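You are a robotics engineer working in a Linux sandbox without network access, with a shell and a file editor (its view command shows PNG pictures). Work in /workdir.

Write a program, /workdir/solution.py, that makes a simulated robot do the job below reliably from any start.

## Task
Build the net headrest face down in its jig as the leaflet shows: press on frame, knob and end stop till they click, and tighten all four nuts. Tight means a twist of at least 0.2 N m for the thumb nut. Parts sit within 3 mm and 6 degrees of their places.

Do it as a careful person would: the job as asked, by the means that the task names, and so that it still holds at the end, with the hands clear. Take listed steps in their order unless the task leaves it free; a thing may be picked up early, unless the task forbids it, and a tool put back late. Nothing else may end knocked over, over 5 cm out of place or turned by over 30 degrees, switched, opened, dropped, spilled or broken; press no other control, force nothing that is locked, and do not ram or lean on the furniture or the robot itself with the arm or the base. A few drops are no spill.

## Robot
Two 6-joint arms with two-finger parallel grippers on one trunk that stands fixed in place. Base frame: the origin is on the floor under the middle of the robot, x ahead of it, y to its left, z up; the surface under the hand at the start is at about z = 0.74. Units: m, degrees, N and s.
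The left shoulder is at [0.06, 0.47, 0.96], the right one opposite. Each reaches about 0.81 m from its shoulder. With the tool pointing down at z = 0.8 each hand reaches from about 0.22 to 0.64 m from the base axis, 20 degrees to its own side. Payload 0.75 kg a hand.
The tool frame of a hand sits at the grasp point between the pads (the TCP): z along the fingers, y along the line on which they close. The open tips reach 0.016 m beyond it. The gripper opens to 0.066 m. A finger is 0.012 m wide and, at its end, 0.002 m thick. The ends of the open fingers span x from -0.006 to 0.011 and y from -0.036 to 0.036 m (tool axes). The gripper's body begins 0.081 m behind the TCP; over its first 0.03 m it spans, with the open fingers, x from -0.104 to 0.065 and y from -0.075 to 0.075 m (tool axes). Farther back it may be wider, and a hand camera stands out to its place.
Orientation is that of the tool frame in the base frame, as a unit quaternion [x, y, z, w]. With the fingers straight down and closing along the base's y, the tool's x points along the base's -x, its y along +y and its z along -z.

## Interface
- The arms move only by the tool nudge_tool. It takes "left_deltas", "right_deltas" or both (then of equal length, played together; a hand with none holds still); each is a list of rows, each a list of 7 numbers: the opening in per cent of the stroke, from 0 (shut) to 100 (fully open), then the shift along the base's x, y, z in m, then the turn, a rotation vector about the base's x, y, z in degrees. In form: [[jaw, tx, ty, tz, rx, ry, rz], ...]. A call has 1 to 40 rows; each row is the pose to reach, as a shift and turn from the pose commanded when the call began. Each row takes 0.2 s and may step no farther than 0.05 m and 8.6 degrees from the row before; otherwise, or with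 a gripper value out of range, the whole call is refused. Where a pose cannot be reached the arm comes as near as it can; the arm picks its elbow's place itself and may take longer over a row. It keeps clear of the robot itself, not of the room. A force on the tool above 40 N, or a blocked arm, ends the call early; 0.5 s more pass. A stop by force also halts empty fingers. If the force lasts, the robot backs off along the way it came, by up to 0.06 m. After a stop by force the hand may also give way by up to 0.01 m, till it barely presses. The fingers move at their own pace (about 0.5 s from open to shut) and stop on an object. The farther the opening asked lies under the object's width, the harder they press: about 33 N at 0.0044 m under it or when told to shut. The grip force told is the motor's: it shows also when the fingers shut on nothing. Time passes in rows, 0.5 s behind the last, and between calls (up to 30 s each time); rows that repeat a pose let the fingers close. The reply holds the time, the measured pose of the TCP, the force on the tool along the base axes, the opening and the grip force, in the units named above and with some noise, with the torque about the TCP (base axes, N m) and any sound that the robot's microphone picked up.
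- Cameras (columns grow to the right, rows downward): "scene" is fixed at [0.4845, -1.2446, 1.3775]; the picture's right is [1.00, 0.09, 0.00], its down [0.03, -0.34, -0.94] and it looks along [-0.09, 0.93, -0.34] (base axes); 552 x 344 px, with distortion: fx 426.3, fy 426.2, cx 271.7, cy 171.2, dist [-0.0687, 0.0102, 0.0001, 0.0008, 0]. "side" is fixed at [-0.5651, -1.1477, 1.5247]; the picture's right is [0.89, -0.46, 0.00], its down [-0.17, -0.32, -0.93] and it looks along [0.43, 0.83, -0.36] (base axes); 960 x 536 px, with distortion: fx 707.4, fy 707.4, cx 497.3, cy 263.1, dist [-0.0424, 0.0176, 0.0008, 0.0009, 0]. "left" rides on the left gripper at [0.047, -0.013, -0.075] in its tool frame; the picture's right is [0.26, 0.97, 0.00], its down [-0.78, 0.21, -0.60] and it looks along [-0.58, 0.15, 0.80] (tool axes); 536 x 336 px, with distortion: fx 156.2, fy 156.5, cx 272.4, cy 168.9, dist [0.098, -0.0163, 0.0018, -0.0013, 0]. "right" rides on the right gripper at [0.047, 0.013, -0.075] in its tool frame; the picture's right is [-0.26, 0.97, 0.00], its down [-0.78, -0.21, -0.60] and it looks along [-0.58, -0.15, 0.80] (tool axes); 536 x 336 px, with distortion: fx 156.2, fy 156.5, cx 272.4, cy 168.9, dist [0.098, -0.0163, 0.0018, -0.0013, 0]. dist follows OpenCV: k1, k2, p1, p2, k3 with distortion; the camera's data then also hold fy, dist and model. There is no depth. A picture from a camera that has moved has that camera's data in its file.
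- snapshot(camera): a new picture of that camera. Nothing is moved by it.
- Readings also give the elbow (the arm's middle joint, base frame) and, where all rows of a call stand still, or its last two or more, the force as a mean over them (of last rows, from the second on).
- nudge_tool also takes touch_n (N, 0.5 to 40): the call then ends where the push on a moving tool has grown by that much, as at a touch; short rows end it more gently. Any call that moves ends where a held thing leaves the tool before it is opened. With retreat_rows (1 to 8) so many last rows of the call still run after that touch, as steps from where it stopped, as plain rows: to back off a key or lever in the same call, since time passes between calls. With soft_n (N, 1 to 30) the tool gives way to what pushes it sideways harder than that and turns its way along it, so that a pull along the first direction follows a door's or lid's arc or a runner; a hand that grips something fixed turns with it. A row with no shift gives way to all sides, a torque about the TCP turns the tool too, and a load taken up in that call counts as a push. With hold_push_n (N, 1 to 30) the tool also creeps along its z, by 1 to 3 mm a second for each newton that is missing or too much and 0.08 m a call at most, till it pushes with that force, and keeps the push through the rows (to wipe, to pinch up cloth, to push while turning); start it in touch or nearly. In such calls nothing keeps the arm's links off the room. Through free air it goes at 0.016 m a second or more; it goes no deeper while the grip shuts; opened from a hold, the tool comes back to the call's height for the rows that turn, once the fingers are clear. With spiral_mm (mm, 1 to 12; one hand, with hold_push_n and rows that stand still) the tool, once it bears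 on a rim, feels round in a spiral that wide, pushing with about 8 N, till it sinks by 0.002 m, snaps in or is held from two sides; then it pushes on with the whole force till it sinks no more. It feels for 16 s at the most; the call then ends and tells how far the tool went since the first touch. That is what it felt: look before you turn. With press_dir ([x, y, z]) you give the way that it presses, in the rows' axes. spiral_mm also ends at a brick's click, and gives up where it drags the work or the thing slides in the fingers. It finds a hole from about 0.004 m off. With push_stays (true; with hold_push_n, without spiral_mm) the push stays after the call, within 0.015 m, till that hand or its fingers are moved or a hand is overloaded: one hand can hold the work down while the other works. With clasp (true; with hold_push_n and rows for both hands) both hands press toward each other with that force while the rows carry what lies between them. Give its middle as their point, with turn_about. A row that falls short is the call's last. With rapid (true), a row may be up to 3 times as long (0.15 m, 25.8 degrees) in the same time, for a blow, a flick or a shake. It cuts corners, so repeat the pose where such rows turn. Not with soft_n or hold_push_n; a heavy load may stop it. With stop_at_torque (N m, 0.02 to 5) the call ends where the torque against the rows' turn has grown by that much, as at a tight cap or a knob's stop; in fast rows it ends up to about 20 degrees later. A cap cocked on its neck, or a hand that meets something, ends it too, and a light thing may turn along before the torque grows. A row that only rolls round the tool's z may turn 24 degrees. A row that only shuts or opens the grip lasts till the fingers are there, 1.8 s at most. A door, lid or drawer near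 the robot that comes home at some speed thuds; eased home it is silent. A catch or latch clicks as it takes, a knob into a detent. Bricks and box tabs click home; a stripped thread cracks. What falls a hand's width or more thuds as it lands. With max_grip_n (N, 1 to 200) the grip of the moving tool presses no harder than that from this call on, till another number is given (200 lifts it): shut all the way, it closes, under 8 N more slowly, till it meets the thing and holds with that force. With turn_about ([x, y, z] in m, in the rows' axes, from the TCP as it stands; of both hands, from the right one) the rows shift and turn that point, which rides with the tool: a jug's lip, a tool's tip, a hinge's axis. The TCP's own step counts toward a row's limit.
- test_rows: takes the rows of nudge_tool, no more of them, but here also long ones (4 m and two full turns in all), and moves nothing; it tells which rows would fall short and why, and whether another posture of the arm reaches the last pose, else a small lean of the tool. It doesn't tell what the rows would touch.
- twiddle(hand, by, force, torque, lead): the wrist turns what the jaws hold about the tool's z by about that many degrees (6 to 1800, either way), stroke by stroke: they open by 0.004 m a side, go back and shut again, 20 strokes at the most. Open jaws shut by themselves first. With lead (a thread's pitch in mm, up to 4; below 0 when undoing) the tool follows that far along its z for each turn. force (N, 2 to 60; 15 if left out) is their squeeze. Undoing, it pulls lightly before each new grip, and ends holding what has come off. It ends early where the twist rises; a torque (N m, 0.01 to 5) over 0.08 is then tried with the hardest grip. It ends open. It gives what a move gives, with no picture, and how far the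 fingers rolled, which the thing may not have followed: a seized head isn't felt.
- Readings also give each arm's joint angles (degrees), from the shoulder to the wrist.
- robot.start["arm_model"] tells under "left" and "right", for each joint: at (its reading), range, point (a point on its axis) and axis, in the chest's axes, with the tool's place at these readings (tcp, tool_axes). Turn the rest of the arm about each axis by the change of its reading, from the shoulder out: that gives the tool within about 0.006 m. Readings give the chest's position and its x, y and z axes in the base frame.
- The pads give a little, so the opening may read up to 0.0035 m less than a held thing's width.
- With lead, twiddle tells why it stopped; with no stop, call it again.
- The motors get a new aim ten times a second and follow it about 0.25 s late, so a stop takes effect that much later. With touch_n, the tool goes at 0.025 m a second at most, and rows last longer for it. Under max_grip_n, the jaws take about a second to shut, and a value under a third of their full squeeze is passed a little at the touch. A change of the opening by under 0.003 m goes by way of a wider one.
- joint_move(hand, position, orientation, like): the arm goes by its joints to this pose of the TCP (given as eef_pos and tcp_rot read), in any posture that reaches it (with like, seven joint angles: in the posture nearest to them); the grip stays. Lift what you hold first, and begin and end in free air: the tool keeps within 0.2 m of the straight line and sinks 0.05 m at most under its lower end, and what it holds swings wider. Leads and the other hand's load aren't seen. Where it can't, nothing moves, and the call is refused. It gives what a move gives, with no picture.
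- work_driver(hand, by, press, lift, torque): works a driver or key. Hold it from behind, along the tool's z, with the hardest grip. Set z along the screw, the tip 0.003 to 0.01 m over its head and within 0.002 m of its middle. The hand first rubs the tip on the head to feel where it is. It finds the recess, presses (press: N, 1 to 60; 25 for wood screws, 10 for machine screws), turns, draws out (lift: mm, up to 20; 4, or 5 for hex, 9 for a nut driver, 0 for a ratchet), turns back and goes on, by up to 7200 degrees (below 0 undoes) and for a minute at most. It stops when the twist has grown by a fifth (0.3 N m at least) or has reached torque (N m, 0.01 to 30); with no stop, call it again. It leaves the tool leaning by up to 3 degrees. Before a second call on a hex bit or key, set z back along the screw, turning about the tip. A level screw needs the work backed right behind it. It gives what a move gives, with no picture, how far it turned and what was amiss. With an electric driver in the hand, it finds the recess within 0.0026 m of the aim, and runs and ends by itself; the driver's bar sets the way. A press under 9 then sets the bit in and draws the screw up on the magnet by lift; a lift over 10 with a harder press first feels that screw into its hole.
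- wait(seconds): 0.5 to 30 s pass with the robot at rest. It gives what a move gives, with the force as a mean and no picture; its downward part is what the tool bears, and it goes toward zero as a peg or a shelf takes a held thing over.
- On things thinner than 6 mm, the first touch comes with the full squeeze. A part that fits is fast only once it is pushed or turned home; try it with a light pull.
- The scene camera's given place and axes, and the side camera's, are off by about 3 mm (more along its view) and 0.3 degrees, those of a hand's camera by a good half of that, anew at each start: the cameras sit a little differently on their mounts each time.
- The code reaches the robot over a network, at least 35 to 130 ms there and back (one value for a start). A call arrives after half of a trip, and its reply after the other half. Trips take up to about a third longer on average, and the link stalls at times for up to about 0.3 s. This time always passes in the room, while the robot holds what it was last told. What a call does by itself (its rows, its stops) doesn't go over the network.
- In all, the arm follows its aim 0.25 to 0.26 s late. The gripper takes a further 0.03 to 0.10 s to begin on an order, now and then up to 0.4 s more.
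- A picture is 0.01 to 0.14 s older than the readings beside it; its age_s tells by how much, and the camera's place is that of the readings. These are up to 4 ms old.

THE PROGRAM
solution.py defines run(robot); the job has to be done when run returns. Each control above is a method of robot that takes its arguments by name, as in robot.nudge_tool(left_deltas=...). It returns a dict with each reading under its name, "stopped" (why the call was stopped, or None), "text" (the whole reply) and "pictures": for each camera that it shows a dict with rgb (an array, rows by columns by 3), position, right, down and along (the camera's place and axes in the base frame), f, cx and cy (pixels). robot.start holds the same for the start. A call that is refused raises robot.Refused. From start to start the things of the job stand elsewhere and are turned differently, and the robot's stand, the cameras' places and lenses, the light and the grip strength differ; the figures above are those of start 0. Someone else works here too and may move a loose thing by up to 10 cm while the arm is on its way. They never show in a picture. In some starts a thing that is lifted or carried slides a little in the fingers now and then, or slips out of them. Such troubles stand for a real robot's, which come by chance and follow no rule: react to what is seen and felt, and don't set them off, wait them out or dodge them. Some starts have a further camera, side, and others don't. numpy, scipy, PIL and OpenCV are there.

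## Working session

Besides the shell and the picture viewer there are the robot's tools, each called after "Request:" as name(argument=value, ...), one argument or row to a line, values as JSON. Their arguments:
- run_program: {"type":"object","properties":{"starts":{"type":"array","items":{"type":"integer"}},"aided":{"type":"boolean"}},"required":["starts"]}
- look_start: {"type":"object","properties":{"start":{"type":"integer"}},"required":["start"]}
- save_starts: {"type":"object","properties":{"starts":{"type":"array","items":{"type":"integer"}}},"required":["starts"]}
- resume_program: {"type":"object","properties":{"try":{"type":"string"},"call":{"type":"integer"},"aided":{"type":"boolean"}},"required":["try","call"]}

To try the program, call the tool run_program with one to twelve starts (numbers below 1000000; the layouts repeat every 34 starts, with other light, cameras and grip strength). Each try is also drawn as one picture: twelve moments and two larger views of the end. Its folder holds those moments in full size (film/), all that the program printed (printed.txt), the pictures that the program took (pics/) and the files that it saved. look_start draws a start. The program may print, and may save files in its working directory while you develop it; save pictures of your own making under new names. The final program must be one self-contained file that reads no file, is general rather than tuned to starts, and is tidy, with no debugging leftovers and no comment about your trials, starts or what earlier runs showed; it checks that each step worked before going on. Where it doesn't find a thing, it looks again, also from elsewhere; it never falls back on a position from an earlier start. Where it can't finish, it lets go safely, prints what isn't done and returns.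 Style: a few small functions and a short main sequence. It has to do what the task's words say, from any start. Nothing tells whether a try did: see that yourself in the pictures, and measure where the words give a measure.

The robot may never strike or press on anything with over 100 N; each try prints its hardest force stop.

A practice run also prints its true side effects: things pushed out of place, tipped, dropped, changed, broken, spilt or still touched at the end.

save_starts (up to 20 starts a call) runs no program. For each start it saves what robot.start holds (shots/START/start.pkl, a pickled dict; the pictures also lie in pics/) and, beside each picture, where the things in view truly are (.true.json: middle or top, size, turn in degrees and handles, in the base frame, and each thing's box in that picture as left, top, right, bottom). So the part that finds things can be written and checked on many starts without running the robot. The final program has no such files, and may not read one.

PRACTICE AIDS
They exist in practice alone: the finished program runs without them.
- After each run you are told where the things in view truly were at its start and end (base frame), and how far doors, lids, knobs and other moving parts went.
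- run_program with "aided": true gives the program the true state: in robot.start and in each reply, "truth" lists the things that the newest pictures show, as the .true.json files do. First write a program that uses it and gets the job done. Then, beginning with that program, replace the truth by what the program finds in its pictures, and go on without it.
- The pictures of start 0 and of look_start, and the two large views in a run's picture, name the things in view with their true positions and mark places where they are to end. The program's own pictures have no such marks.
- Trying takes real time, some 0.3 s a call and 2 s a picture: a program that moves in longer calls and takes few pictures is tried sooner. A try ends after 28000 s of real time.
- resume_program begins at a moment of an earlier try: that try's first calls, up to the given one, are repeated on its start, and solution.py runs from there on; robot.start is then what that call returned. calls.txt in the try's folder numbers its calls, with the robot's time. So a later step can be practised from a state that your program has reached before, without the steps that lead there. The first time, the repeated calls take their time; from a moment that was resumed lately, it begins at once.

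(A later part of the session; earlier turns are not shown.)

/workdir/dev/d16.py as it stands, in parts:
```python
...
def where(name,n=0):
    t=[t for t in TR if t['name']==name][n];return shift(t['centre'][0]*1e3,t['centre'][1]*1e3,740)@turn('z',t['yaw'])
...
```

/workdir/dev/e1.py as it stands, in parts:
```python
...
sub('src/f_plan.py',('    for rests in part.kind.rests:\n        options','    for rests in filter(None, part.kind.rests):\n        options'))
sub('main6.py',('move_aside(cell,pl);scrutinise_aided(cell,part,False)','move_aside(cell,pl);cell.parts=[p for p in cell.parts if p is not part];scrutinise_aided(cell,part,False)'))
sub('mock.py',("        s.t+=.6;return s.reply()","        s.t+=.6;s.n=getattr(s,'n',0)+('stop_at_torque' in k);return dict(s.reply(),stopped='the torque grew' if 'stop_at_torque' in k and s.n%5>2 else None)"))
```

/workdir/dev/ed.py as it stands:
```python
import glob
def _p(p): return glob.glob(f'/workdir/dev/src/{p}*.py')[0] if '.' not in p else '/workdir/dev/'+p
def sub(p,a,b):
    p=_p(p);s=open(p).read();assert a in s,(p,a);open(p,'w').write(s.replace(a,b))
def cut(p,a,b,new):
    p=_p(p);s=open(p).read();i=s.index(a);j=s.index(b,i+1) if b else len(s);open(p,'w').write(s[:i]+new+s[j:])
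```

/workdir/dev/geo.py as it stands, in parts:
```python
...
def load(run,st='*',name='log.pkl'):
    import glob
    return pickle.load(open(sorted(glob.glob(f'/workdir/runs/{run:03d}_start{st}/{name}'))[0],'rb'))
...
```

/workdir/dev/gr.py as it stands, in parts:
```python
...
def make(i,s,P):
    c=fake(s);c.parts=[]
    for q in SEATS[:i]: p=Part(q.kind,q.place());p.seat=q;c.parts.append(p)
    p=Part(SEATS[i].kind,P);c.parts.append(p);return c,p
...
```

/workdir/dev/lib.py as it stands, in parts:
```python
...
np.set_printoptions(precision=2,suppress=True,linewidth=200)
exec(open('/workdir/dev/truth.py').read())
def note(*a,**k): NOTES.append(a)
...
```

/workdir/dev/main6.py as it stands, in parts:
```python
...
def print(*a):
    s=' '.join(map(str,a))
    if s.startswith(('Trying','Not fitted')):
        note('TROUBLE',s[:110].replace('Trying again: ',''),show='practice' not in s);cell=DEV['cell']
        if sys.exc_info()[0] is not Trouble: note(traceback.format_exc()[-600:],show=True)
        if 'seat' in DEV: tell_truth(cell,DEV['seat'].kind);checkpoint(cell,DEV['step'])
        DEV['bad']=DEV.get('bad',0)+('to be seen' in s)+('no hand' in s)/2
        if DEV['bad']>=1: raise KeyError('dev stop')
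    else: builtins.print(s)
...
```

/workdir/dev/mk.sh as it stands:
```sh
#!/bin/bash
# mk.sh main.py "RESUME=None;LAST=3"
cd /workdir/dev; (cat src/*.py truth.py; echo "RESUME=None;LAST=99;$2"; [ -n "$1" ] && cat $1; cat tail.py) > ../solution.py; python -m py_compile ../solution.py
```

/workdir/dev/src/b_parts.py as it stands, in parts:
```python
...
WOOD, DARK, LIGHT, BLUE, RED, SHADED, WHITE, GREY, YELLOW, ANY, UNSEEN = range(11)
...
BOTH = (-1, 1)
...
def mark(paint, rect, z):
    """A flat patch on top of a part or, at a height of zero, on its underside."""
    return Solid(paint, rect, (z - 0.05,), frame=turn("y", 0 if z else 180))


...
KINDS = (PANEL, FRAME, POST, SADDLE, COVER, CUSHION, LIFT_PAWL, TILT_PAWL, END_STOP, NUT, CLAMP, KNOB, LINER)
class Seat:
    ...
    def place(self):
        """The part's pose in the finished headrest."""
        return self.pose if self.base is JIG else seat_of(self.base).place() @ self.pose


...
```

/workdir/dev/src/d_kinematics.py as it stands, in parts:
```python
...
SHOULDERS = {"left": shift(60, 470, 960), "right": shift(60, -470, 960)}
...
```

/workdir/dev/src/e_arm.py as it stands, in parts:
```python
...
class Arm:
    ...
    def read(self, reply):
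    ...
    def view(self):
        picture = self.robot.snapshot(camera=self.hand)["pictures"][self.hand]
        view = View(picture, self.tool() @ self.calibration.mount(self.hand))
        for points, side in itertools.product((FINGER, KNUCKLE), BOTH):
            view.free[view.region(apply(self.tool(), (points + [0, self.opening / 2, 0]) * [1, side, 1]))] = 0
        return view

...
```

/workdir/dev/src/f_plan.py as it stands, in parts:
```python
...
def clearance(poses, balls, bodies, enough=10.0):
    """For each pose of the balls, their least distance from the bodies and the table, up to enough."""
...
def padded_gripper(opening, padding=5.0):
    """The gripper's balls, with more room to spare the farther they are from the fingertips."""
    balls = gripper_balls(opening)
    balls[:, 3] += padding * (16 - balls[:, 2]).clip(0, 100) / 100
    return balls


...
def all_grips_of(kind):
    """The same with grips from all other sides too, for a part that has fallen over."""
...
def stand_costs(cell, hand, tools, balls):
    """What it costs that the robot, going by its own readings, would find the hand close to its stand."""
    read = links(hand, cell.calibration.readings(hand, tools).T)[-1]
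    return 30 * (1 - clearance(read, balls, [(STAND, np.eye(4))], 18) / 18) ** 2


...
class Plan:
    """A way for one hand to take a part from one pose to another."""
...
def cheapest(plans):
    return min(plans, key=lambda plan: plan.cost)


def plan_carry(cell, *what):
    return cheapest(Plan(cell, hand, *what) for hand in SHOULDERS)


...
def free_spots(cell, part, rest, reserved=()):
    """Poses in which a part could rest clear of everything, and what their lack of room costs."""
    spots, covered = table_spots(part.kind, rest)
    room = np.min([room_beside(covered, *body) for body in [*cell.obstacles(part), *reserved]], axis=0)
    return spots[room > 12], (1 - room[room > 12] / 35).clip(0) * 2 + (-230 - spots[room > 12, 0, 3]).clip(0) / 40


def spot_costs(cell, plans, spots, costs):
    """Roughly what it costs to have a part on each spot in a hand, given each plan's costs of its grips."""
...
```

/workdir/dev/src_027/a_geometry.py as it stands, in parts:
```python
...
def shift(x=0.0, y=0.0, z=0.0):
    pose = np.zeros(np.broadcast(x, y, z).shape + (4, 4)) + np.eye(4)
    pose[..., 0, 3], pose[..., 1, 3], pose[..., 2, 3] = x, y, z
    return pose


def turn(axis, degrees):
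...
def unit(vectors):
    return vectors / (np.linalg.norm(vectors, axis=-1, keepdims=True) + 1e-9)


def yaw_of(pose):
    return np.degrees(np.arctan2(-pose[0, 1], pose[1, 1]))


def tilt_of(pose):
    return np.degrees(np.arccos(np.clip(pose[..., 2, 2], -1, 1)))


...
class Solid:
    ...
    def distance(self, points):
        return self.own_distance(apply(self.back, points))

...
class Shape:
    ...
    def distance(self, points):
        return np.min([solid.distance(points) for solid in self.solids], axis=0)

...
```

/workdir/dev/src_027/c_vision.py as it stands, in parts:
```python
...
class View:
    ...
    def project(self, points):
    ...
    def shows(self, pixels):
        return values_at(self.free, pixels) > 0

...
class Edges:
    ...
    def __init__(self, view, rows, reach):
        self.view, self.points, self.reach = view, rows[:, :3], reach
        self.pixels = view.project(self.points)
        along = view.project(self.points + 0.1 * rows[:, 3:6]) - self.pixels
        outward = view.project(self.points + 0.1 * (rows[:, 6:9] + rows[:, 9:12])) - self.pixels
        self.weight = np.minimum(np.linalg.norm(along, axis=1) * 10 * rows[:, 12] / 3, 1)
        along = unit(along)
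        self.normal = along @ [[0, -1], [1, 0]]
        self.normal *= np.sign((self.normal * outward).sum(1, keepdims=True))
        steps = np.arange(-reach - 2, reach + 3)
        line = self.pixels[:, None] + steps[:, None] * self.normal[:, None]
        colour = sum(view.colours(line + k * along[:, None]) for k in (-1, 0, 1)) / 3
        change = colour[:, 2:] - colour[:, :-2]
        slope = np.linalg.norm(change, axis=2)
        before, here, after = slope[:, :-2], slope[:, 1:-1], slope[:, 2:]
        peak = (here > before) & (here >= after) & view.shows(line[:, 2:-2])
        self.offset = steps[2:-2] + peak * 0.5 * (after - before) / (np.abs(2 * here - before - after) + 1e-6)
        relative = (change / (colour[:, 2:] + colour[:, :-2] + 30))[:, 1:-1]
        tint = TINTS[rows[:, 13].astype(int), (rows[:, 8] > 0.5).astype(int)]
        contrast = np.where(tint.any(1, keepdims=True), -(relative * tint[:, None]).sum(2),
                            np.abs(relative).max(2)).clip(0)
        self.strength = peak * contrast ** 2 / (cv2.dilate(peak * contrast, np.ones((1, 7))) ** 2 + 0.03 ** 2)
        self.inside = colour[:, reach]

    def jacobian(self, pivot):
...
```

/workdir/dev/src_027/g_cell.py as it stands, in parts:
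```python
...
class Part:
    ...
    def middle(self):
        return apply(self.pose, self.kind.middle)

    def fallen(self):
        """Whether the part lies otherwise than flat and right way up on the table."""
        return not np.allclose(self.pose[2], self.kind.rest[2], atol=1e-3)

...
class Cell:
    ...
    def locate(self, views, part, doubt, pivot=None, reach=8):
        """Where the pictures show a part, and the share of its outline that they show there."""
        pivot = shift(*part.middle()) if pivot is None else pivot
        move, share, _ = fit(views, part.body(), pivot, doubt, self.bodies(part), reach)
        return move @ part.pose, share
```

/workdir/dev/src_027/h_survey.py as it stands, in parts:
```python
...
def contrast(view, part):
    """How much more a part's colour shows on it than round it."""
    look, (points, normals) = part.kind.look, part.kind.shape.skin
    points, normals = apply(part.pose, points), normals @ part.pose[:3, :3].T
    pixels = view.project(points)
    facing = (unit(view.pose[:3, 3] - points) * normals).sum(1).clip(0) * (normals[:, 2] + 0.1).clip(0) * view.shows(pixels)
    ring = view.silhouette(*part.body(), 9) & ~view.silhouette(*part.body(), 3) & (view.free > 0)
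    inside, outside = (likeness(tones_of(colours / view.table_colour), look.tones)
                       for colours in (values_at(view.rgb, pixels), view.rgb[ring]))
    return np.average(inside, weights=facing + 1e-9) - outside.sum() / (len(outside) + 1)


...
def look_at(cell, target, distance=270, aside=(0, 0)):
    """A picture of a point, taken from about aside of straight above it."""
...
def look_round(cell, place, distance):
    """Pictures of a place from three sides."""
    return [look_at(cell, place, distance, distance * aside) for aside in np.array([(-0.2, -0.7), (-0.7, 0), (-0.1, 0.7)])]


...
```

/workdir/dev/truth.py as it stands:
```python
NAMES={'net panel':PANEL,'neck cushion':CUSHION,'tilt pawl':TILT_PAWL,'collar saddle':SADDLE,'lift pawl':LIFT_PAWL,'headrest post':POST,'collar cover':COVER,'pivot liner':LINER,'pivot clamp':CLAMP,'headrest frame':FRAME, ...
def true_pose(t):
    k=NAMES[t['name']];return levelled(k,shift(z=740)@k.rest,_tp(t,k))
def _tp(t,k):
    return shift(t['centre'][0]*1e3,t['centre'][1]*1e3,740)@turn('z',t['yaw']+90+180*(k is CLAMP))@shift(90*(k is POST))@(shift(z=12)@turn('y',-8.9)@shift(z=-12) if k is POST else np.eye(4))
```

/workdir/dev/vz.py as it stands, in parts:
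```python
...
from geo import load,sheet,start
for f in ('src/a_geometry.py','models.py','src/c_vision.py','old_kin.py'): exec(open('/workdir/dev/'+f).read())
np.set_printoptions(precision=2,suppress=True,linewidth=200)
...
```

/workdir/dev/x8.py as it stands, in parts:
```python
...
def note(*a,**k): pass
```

```bash
cd /workdir/dev; cat > e.py <<'E'
from gr import *
C=pickle.load(open('gr.pkl','rb'))
c,p=make(*C[60])
for h in SHOULDERS:
    pl=Plan(c,h,p,p.pose,p.pose);k=np.argsort(pl.take_costs)[:5];print(pl.take_costs[k].round(),np.isfinite(pl.take_costs).sum())
    for rests in p.kind.rests:
      for r in rests:
        tools=r@pl.grips;g=clearance(tools,padded_gripper(30),[]);print('  ',round(tilt_of(r)),(np.where(g>0,0,np.inf)+pl.take_costs).min(),(np.where(g>-3,0,np.inf)+pl.take_costs).min())
print(p.fallen(),p.middle())
E
python e.py | sed 's/np.float64//g;s/array//g'; awk 'length>120 && !/note\(/ {print FILENAME": "length": "$0}' src/*.py; python -m pyflakes --version
```

```text
[21. 21. 23. 24. 24.] 73
   0 inf inf
   90 inf inf
   180 20.898324957426016 20.898324957426016
[55. inf inf inf inf] 1
   0 inf inf
   90 inf inf
   180 54.90782305921083 54.90782305921083
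True [-84.58  43.84  16.45]
src/a_geometry.py: 121:         normals = unit(np.transpose([self.distance(points + 0.01 * axis) - self.distance(points) for axis in np.eye(3)]))
src/b_parts.py: 123:              Look(14, ((-9, -0.35), (-9, 0.45), (-9, 9)), [(x, 83.5 * j, 13) for x in (-36, -28, -20, -12) for j in BOTH]),
src/b_parts.py: 121:               [(0, y * j, z, top, 90, 44, cost) for j in BOTH for y, z, top, cost in ((15, 8, 20, 0), (31, 21, 36, 0.7))]
src/b_parts.py: 130:              Hull(ANY, [(x, 22 * j, z) for j in BOTH for x, z in ((5.2, 44.5), (11.7, 14.5), (-10, 13), (-34, 30), (-34, 44.5))]),
src/b_parts.py: 125:            [Solid(BLUE, disc(0, 0, 25.1), ((0, 2), 3, 12.5, (14, 1.5))), *[mark(WOOD, disc(0, 0, 9.8), z) for z in (0, 14)]],
src/b_parts.py: 122: # Room to keep out of: round the leaflet (from the middle of its lower edge) and round the robot's own stand (base frame).
src/f_plan.py: 138:     return np.where(room > 0, (tilt_of(-tools) / 60) ** 4 + 1.5 * (1 - room / 15).clip(0) ** 2 + 10 * (1 - room / 6).clip(0) ** 2, np.inf)
src/f_plan.py: 121:             costs[some] += np.where(gap > (-7 if tight else 0), 1.5 * (1 - gap / 4) ** 2 - 4 * gap.clip(None, 0), np.inf)
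src/f_plan.py: 132:             cost = max(first.cost / 3, first.cost - 6) + plan_carry(cell, part, spots[k], seat.place(), seat.sunk).cost + cramped[k]
src/h_survey.py: 124:     facing = (unit(view.pose[:3, 3] - points) * normals).sum(1).clip(0) * (normals[:, 2] + 0.1).clip(0) * view.shows(pixels)
src/h_survey.py: 124:         part.pose, share = cell.locate(views, part, np.repeat([doubt, doubt * 20 / kind.size.max() ** 0.5], 3), reach=reach)
src/h_survey.py: 123:     return [look_at(cell, place, distance, distance * aside) for aside in np.array([(-0.2, -0.7), (-0.7, 0), (-0.1, 0.7)])]
python3.13: No module named pyflakes
```

```bash
cd /workdir/dev; cat > e.py <<'E'
from gr import *
C=pickle.load(open('gr.pkl','rb'))
c,p=make(*C[60])
for k in KINDS[3:]:
  G=turn('z',k.twins)[:,None]@all_grips_of(k)[0];o=[]
  ln=lambda r:np.where(clearance(r@G,padded_gripper(30),[])>0,tilt_of(-(r@G)),np.inf).min(0)
  for s in k.rests[1]: o.append((np.maximum(ln(s),ln(k.rest)).min().round(),np.maximum(ln(s),ln(k.rests[2][0])).min().round()))
  print(k.name,o,np.maximum(ln(k.rest),ln(k.rests[2][0])).min().round())
for P in (p.pose,shift(-100,-250)@p.kind.rests[2][0]):
  p.pose=P;plans=[Plan(c,h,p,P,P) for h in SHOULDERS]
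  ln=lambda r:np.where(clearance(r@plans[0].grips,padded_gripper(30),[])>0,(tilt_of(-(r@plans[0].grips))/60)**4,np.inf)
  onward=np.min([ln(r).min(0) for r in p.kind.rests[1]],0);rest=p.kind.rests[2][0];lean=ln(rest)
  spots,g=free_spots(c,p,rest);a=spot_costs(c,plans,spots,[q.take_costs+lean for q in plans]);b=spot_costs(c,plans,spots,[onward+lean]*2);print(a.min(),b.min(),(a+b).min())
  for k in np.argsort(a+b+g)[:4]:
    there=[Plan(c,h,p,P,spots[k]) for h in SHOULDERS];print(spots[k][:2,3].round(),cheapest(there).cost,min((q.put_costs+onward).min() for q in there))
E
python e.py | sed 's/np.float64//g;s/array//g'
```

```text
saddle [((48.0), (inf))] inf
cover [((inf), (inf))] inf
cushion [((inf), (inf))] inf
lift pawl [((inf), (inf))] inf
tilt pawl [((45.0), (45.0)), ((45.0), (45.0))] inf
end stop [((46.0), (46.0))] inf
thumb nut [((46.0), (46.0))] inf
clamp [((45.0), (45.0)), ((45.0), (45.0)), ((45.0), (45.0)), ((45.0), (45.0))] inf
knob [((46.0), (46.0))] inf
liner [((45.0), (45.0)), ((45.0), (45.0))] inf
21.023324957426016 inf inf
[ -44. -221.] 60.844624030023255 inf
[-56. 220.] 21.00586669847524 inf
[ 66. 303.] 21.462874598890863 inf
[  37. -448.] 54.98162061582224 inf
1.81 inf inf
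[ -44. -221.] 1.81 inf
[-56. 220.] inf inf
[ 66. 303.] inf inf
[  37. -448.] 1.81 inf
```

```bash
cd /workdir/dev; cat > e.py <<'E'
from ed import *
sub('a_geometry','''        normals = unit(np.transpose([self.distance(points + 0.01 * axis) - self.distance(points) for axis in np.eye(3)]))
        return points - normals * self.distance(points)[:, None], normals
''','''        gaps = self.distance(points)
        normals = unit(np.transpose([self.distance(points + 0.01 * axis) - gaps for axis in np.eye(3)]))
        return points - normals * gaps[:, None], normals
''')
sub('b_parts','''(-9, 9)), [(x, 83.5 * j, 13)''','''(-9, 9)),
                  [(x, 83.5 * j, 13)''')
sub('b_parts','''44, cost) for j in BOTH for y, z, top, cost''','''44, cost) for j in BOTH
               for y, z, top, cost''')
sub('b_parts','''[(x, 22 * j, z) for j in BOTH for x, z in ((5.2''','''[(x, 22 * j, z) for j in BOTH
                        for x, z in ((5.2''')
sub('b_parts','''(14, 1.5))), *[mark(WOOD''','''(14, 1.5))),
            *[mark(WOOD''')
sub('b_parts',"and round the robot's own stand (base frame).","and the robot's stand (base frame).")
sub('f_plan','''    return np.where(room > 0, (tilt_of(-tools) / 60) ** 4 + 1.5 * (1 - room / 15).clip(0) ** 2 + 10 * (1 - room / 6).clip(0) ** 2, np.inf)
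''','''    strain = 1.5 * (1 - room / 15).clip(0) ** 2 + 10 * (1 - room / 6).clip(0) ** 2
    return np.where(room > 0, (tilt_of(-tools) / 60) ** 4 + strain, np.inf)
''')
sub('f_plan','''            costs[some] += np.where(gap > (-7 if tight else 0), 1.5 * (1 - gap / 4) ** 2 - 4 * gap.clip(None, 0), np.inf)
            costs[some] += stand_costs(cell, hand, tools[some], balls)
''','''            cramped = 1.5 * (1 - gap / 4) ** 2 - 4 * gap.clip(None, 0) + stand_costs(cell, hand, tools[some], balls)
            costs[some] += np.where(gap > (-7 if tight else 0), cramped, np.inf)
''')
sub('f_plan','''            cost = max(first.cost / 3, first.cost - 6) + plan_carry(cell, part, spots[k], seat.place(), seat.sunk).cost + cramped[k]
''','''            second = plan_carry(cell, part, spots[k], seat.place(), seat.sunk)
            cost = max(first.cost / 3, first.cost - 6) + second.cost + cramped[k]
''')
sub('h_survey','''    pixels = view.project(points)
    facing = (unit(view.pose[:3, 3] - points) * normals).sum(1).clip(0) * (normals[:, 2] + 0.1).clip(0) * view.shows(pixels)
''','''    pixels, rays = view.project(points), unit(view.pose[:3, 3] - points)
    facing = (rays * normals).sum(1).clip(0) * (normals[:, 2] + 0.1).clip(0) * view.shows(pixels)
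''')
sub('h_survey','''        part.pose, share = cell.locate(views, part, np.repeat([doubt, doubt * 20 / kind.size.max() ** 0.5], 3), reach=reach)
''','''        doubts = np.repeat([doubt, doubt * 20 / kind.size.max() ** 0.5], 3)
        part.pose, share = cell.locate(views, part, doubts, reach=reach)
''')
sub('h_survey','''    return [look_at(cell, place, distance, distance * aside) for aside in np.array([(-0.2, -0.7), (-0.7, 0), (-0.1, 0.7)])]
''','''    asides = distance * np.array([(-0.2, -0.7), (-0.7, 0), (-0.1, 0.7)])
    return [look_at(cell, place, distance, aside) for aside in asides]
''')
E
python e.py
cat > final.sh <<'E'
#!/bin/bash
# builds the clean program into /workdir/dev/final.py
cd /workdir/dev; cat src/*.py | grep -v "^ *note(" > final.py; python -m py_compile final.py; wc -l final.py; awk 'length>120' final.py
python - <<'P'
import re,ast,collections
s=open('final.py').read();n=collections.Counter(re.findall(r'[A-Za-z_]\w*',s))
D=set()
for x in ast.walk(ast.parse(s)):
    if isinstance(x,(ast.FunctionDef,ast.ClassDef)): D.add(x.name)
    if isinstance(x,ast.Name) and isinstance(x.ctx,ast.Store): D.add(x.id)
    if isinstance(x,ast.Attribute) and isinstance(x.ctx,ast.Store) and len(re.findall(r'\.'+x.attr+r'\b',s))<2: print('attr',x.attr)
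print('unused',[d for d in D if n[d]<2])
P
E
chmod +x final.sh; ./final.sh; cat mock.py | head -30
```

```text
1979 final.py
attr __doc__
attr inside
unused ['yaw_of']
"""smoke test of ../solution.py on a kinematic stand-in: python mock.py START"""
import sys,os,runpy,pickle,numpy as np
os.makedirs('/tmp/mock%s'%sys.argv[1],exist_ok=True);os.chdir('/tmp/mock%s'%sys.argv[1])
G={'__name__':'sol'};exec(compile(open('/workdir/solution.py').read(),'/workdir/solution.py','exec'),G);globals().update({k:v for k,v in G.items() if k[:2]!='__'})
class Mock:
    class Refused(Exception): pass
    def __init__(s,st):
        s.r=pickle.load(open(f'/workdir/shots/{st}/start.pkl','rb'));s.t=0
        s.q={h:np.delete(s.r[h+'_joint angles'],2)*SENSES[h] for h in SENSES};s.aim={h:links(h,q)[-1] for h,q in s.q.items()};s.w={h:66 for h in SENSES}
        import json,glob
        T=[]
        for f in glob.glob(f'/workdir/shots/{st}/pics/*.true.json'):
            t=json.load(open(f));t=t if isinstance(t,list) else next(v for v in t.values() if isinstance(v,list));T+=[x for x in t if x['centre'] not in [o['centre'] for o in T]]
        s.start=dict(s.reply(),truth=T)
    def reply(s):
        r=dict(stopped=None,text='',clock=s.t)
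        for h,q in s.q.items():
            p=links(h,q)[-1];r.update({h+'_joint angles':np.insert(q*SENSES[h],2,0).tolist(),h+'_eef_pos':p[:3,3]/1e3,h+'_tcp_rot':Rotation.from_matrix(p[:3,:3]).as_quat(),h+'_width':s.w[h]/1e3,h+'_ft_force':[0,0,0],h+'_mean force':[0,0,0],h+'_wrist_torque':[0,0,0],h+'_grasp_force':0})
        return r
    def to(s,h,aim):
        c=joints_for(h,aim)
        if np.abs(links(h,c)[-1]-aim).max()>0.5 or c[1]>70 or c[4]>126 or abs(c[5])>175: print('UNREACHABLE',h,c)
        t=weight_torques(links(h,c));m=c-Arm.SAG[0]-Arm.SAG[1]*t;f=Arm.FRICTION[0]+Arm.FRICTION[1]*abs(t);s.q[h]=s.q[h].clip(m-f,m+f)
    def nudge_tool(s,**k):
        for h in SENSES:
            last=np.zeros(7);base=s.aim[h];assert len(k.get(h+'_deltas',[]))<=40
            for row in k.get(h+'_deltas',[]):
                row=np.array(row);assert 0<=row[0]<=100 and np.linalg.norm((row-last)[1:4])<=.05;last=row;s.t+=.2
                a=from_twist([0,0,0,*row[4:]])@base;a[:3,3]=base[:3,3]+row[1:4]*1e3;s.to(h,a);s.aim[h]=a;s.w[h]=row[0]*.663 or W[0]
        s.t+=.6;s.n=getattr(s,'n',0)+('stop_at_torque' in k);return dict(s.reply(),stopped='the torque grew' if 'stop_at_torque' in k and s.n%5>2 else None)
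```

```bash
cd /workdir/dev; cat > e.py <<'E'
from ed import *
sub('c_vision','''        self.inside = colour[:, reach]
''','')
y='''def yaw_of(pose):
    return np.degrees(np.arctan2(-pose[0, 1], pose[1, 1]))


'''
sub('a_geometry',y,'');open('truth.py','a').write('\n'+y)
sub('main6.py',"DEV['bad']>=1","DEV['bad']>=1.5")
E
python e.py; cat lib.py; ./final.sh; ./mk.sh main6.py "TIGHT=1;AIDED=0;MODES={}"; tail -12 mock.py | cut -c1-200; timeout 500 python mock.py 0 2>&1 | tail -5
```

```text
import pickle,json,glob,time,sys
from geo import load,sheet,start
for f in sorted(glob.glob('/workdir/dev/src/*.py')): exec(compile(open(f).read(),f,'exec'))
np.set_printoptions(precision=2,suppress=True,linewidth=200)
exec(open('/workdir/dev/truth.py').read())
def note(*a,**k): NOTES.append(a)
NOTES=[]
def truths(s):
    out=[]
    for f in glob.glob(f'/workdir/shots/{s}/pics/*.true.json'):
        t=json.load(open(f));t=t if isinstance(t,list) else next(v for v in t.values() if isinstance(v,list))
        out+=[x for x in t if x['centre'] not in [o['centre'] for o in out]]
    return out
def wrap(d): return (d+180)%360-180
1974 final.py
attr __doc__
unused []
    def joint_move(s,hand,position,orientation,like=None):
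        a=shift(*np.multiply(position,1e3));a[:3,:3]=Rotation.from_quat(orientation).as_matrix();s.aim[hand]=a;s.to(hand,a);s.t+=1.3;return s.reply()
    def wait(s,seconds): s.t+=seconds;return s.reply()
    def twiddle(s,**k): return s.reply()
    def snapshot(s,camera):
        c=links(camera,s.q[camera])[-1]@MOUNTS[camera]
        return dict(stopped=None,text='',pictures={camera:dict(s.r['pictures'][camera],position=c[:3,3]/1e3,right=c[:3,0],down=c[:3,1],along=c[:3,2])})
W=[20];_pu=G['pick_up']
def pu(cell,plan,*a,**k): W[0]=plan.width-1;return _pu(cell,plan,*a,**k)
G['pick_up']=pu;G['fit']=lambda *a,**k:(np.eye(4),0.8,np.diag([9,9,9,99,99,99.]));G['dump']=lambda **k:0
if os.path.exists('/workdir/dev/mockx.py'): exec(open('/workdir/dev/mockx.py').read())
m=Mock(int(sys.argv[1]));G['run'](m);print('mock',sys.argv[1],'done at %.0f s, cpu %.0f'%(m.t,time.process_time()))
763 1712s ALL DONE
mock 0 done at 1718 s, cpu 79
```

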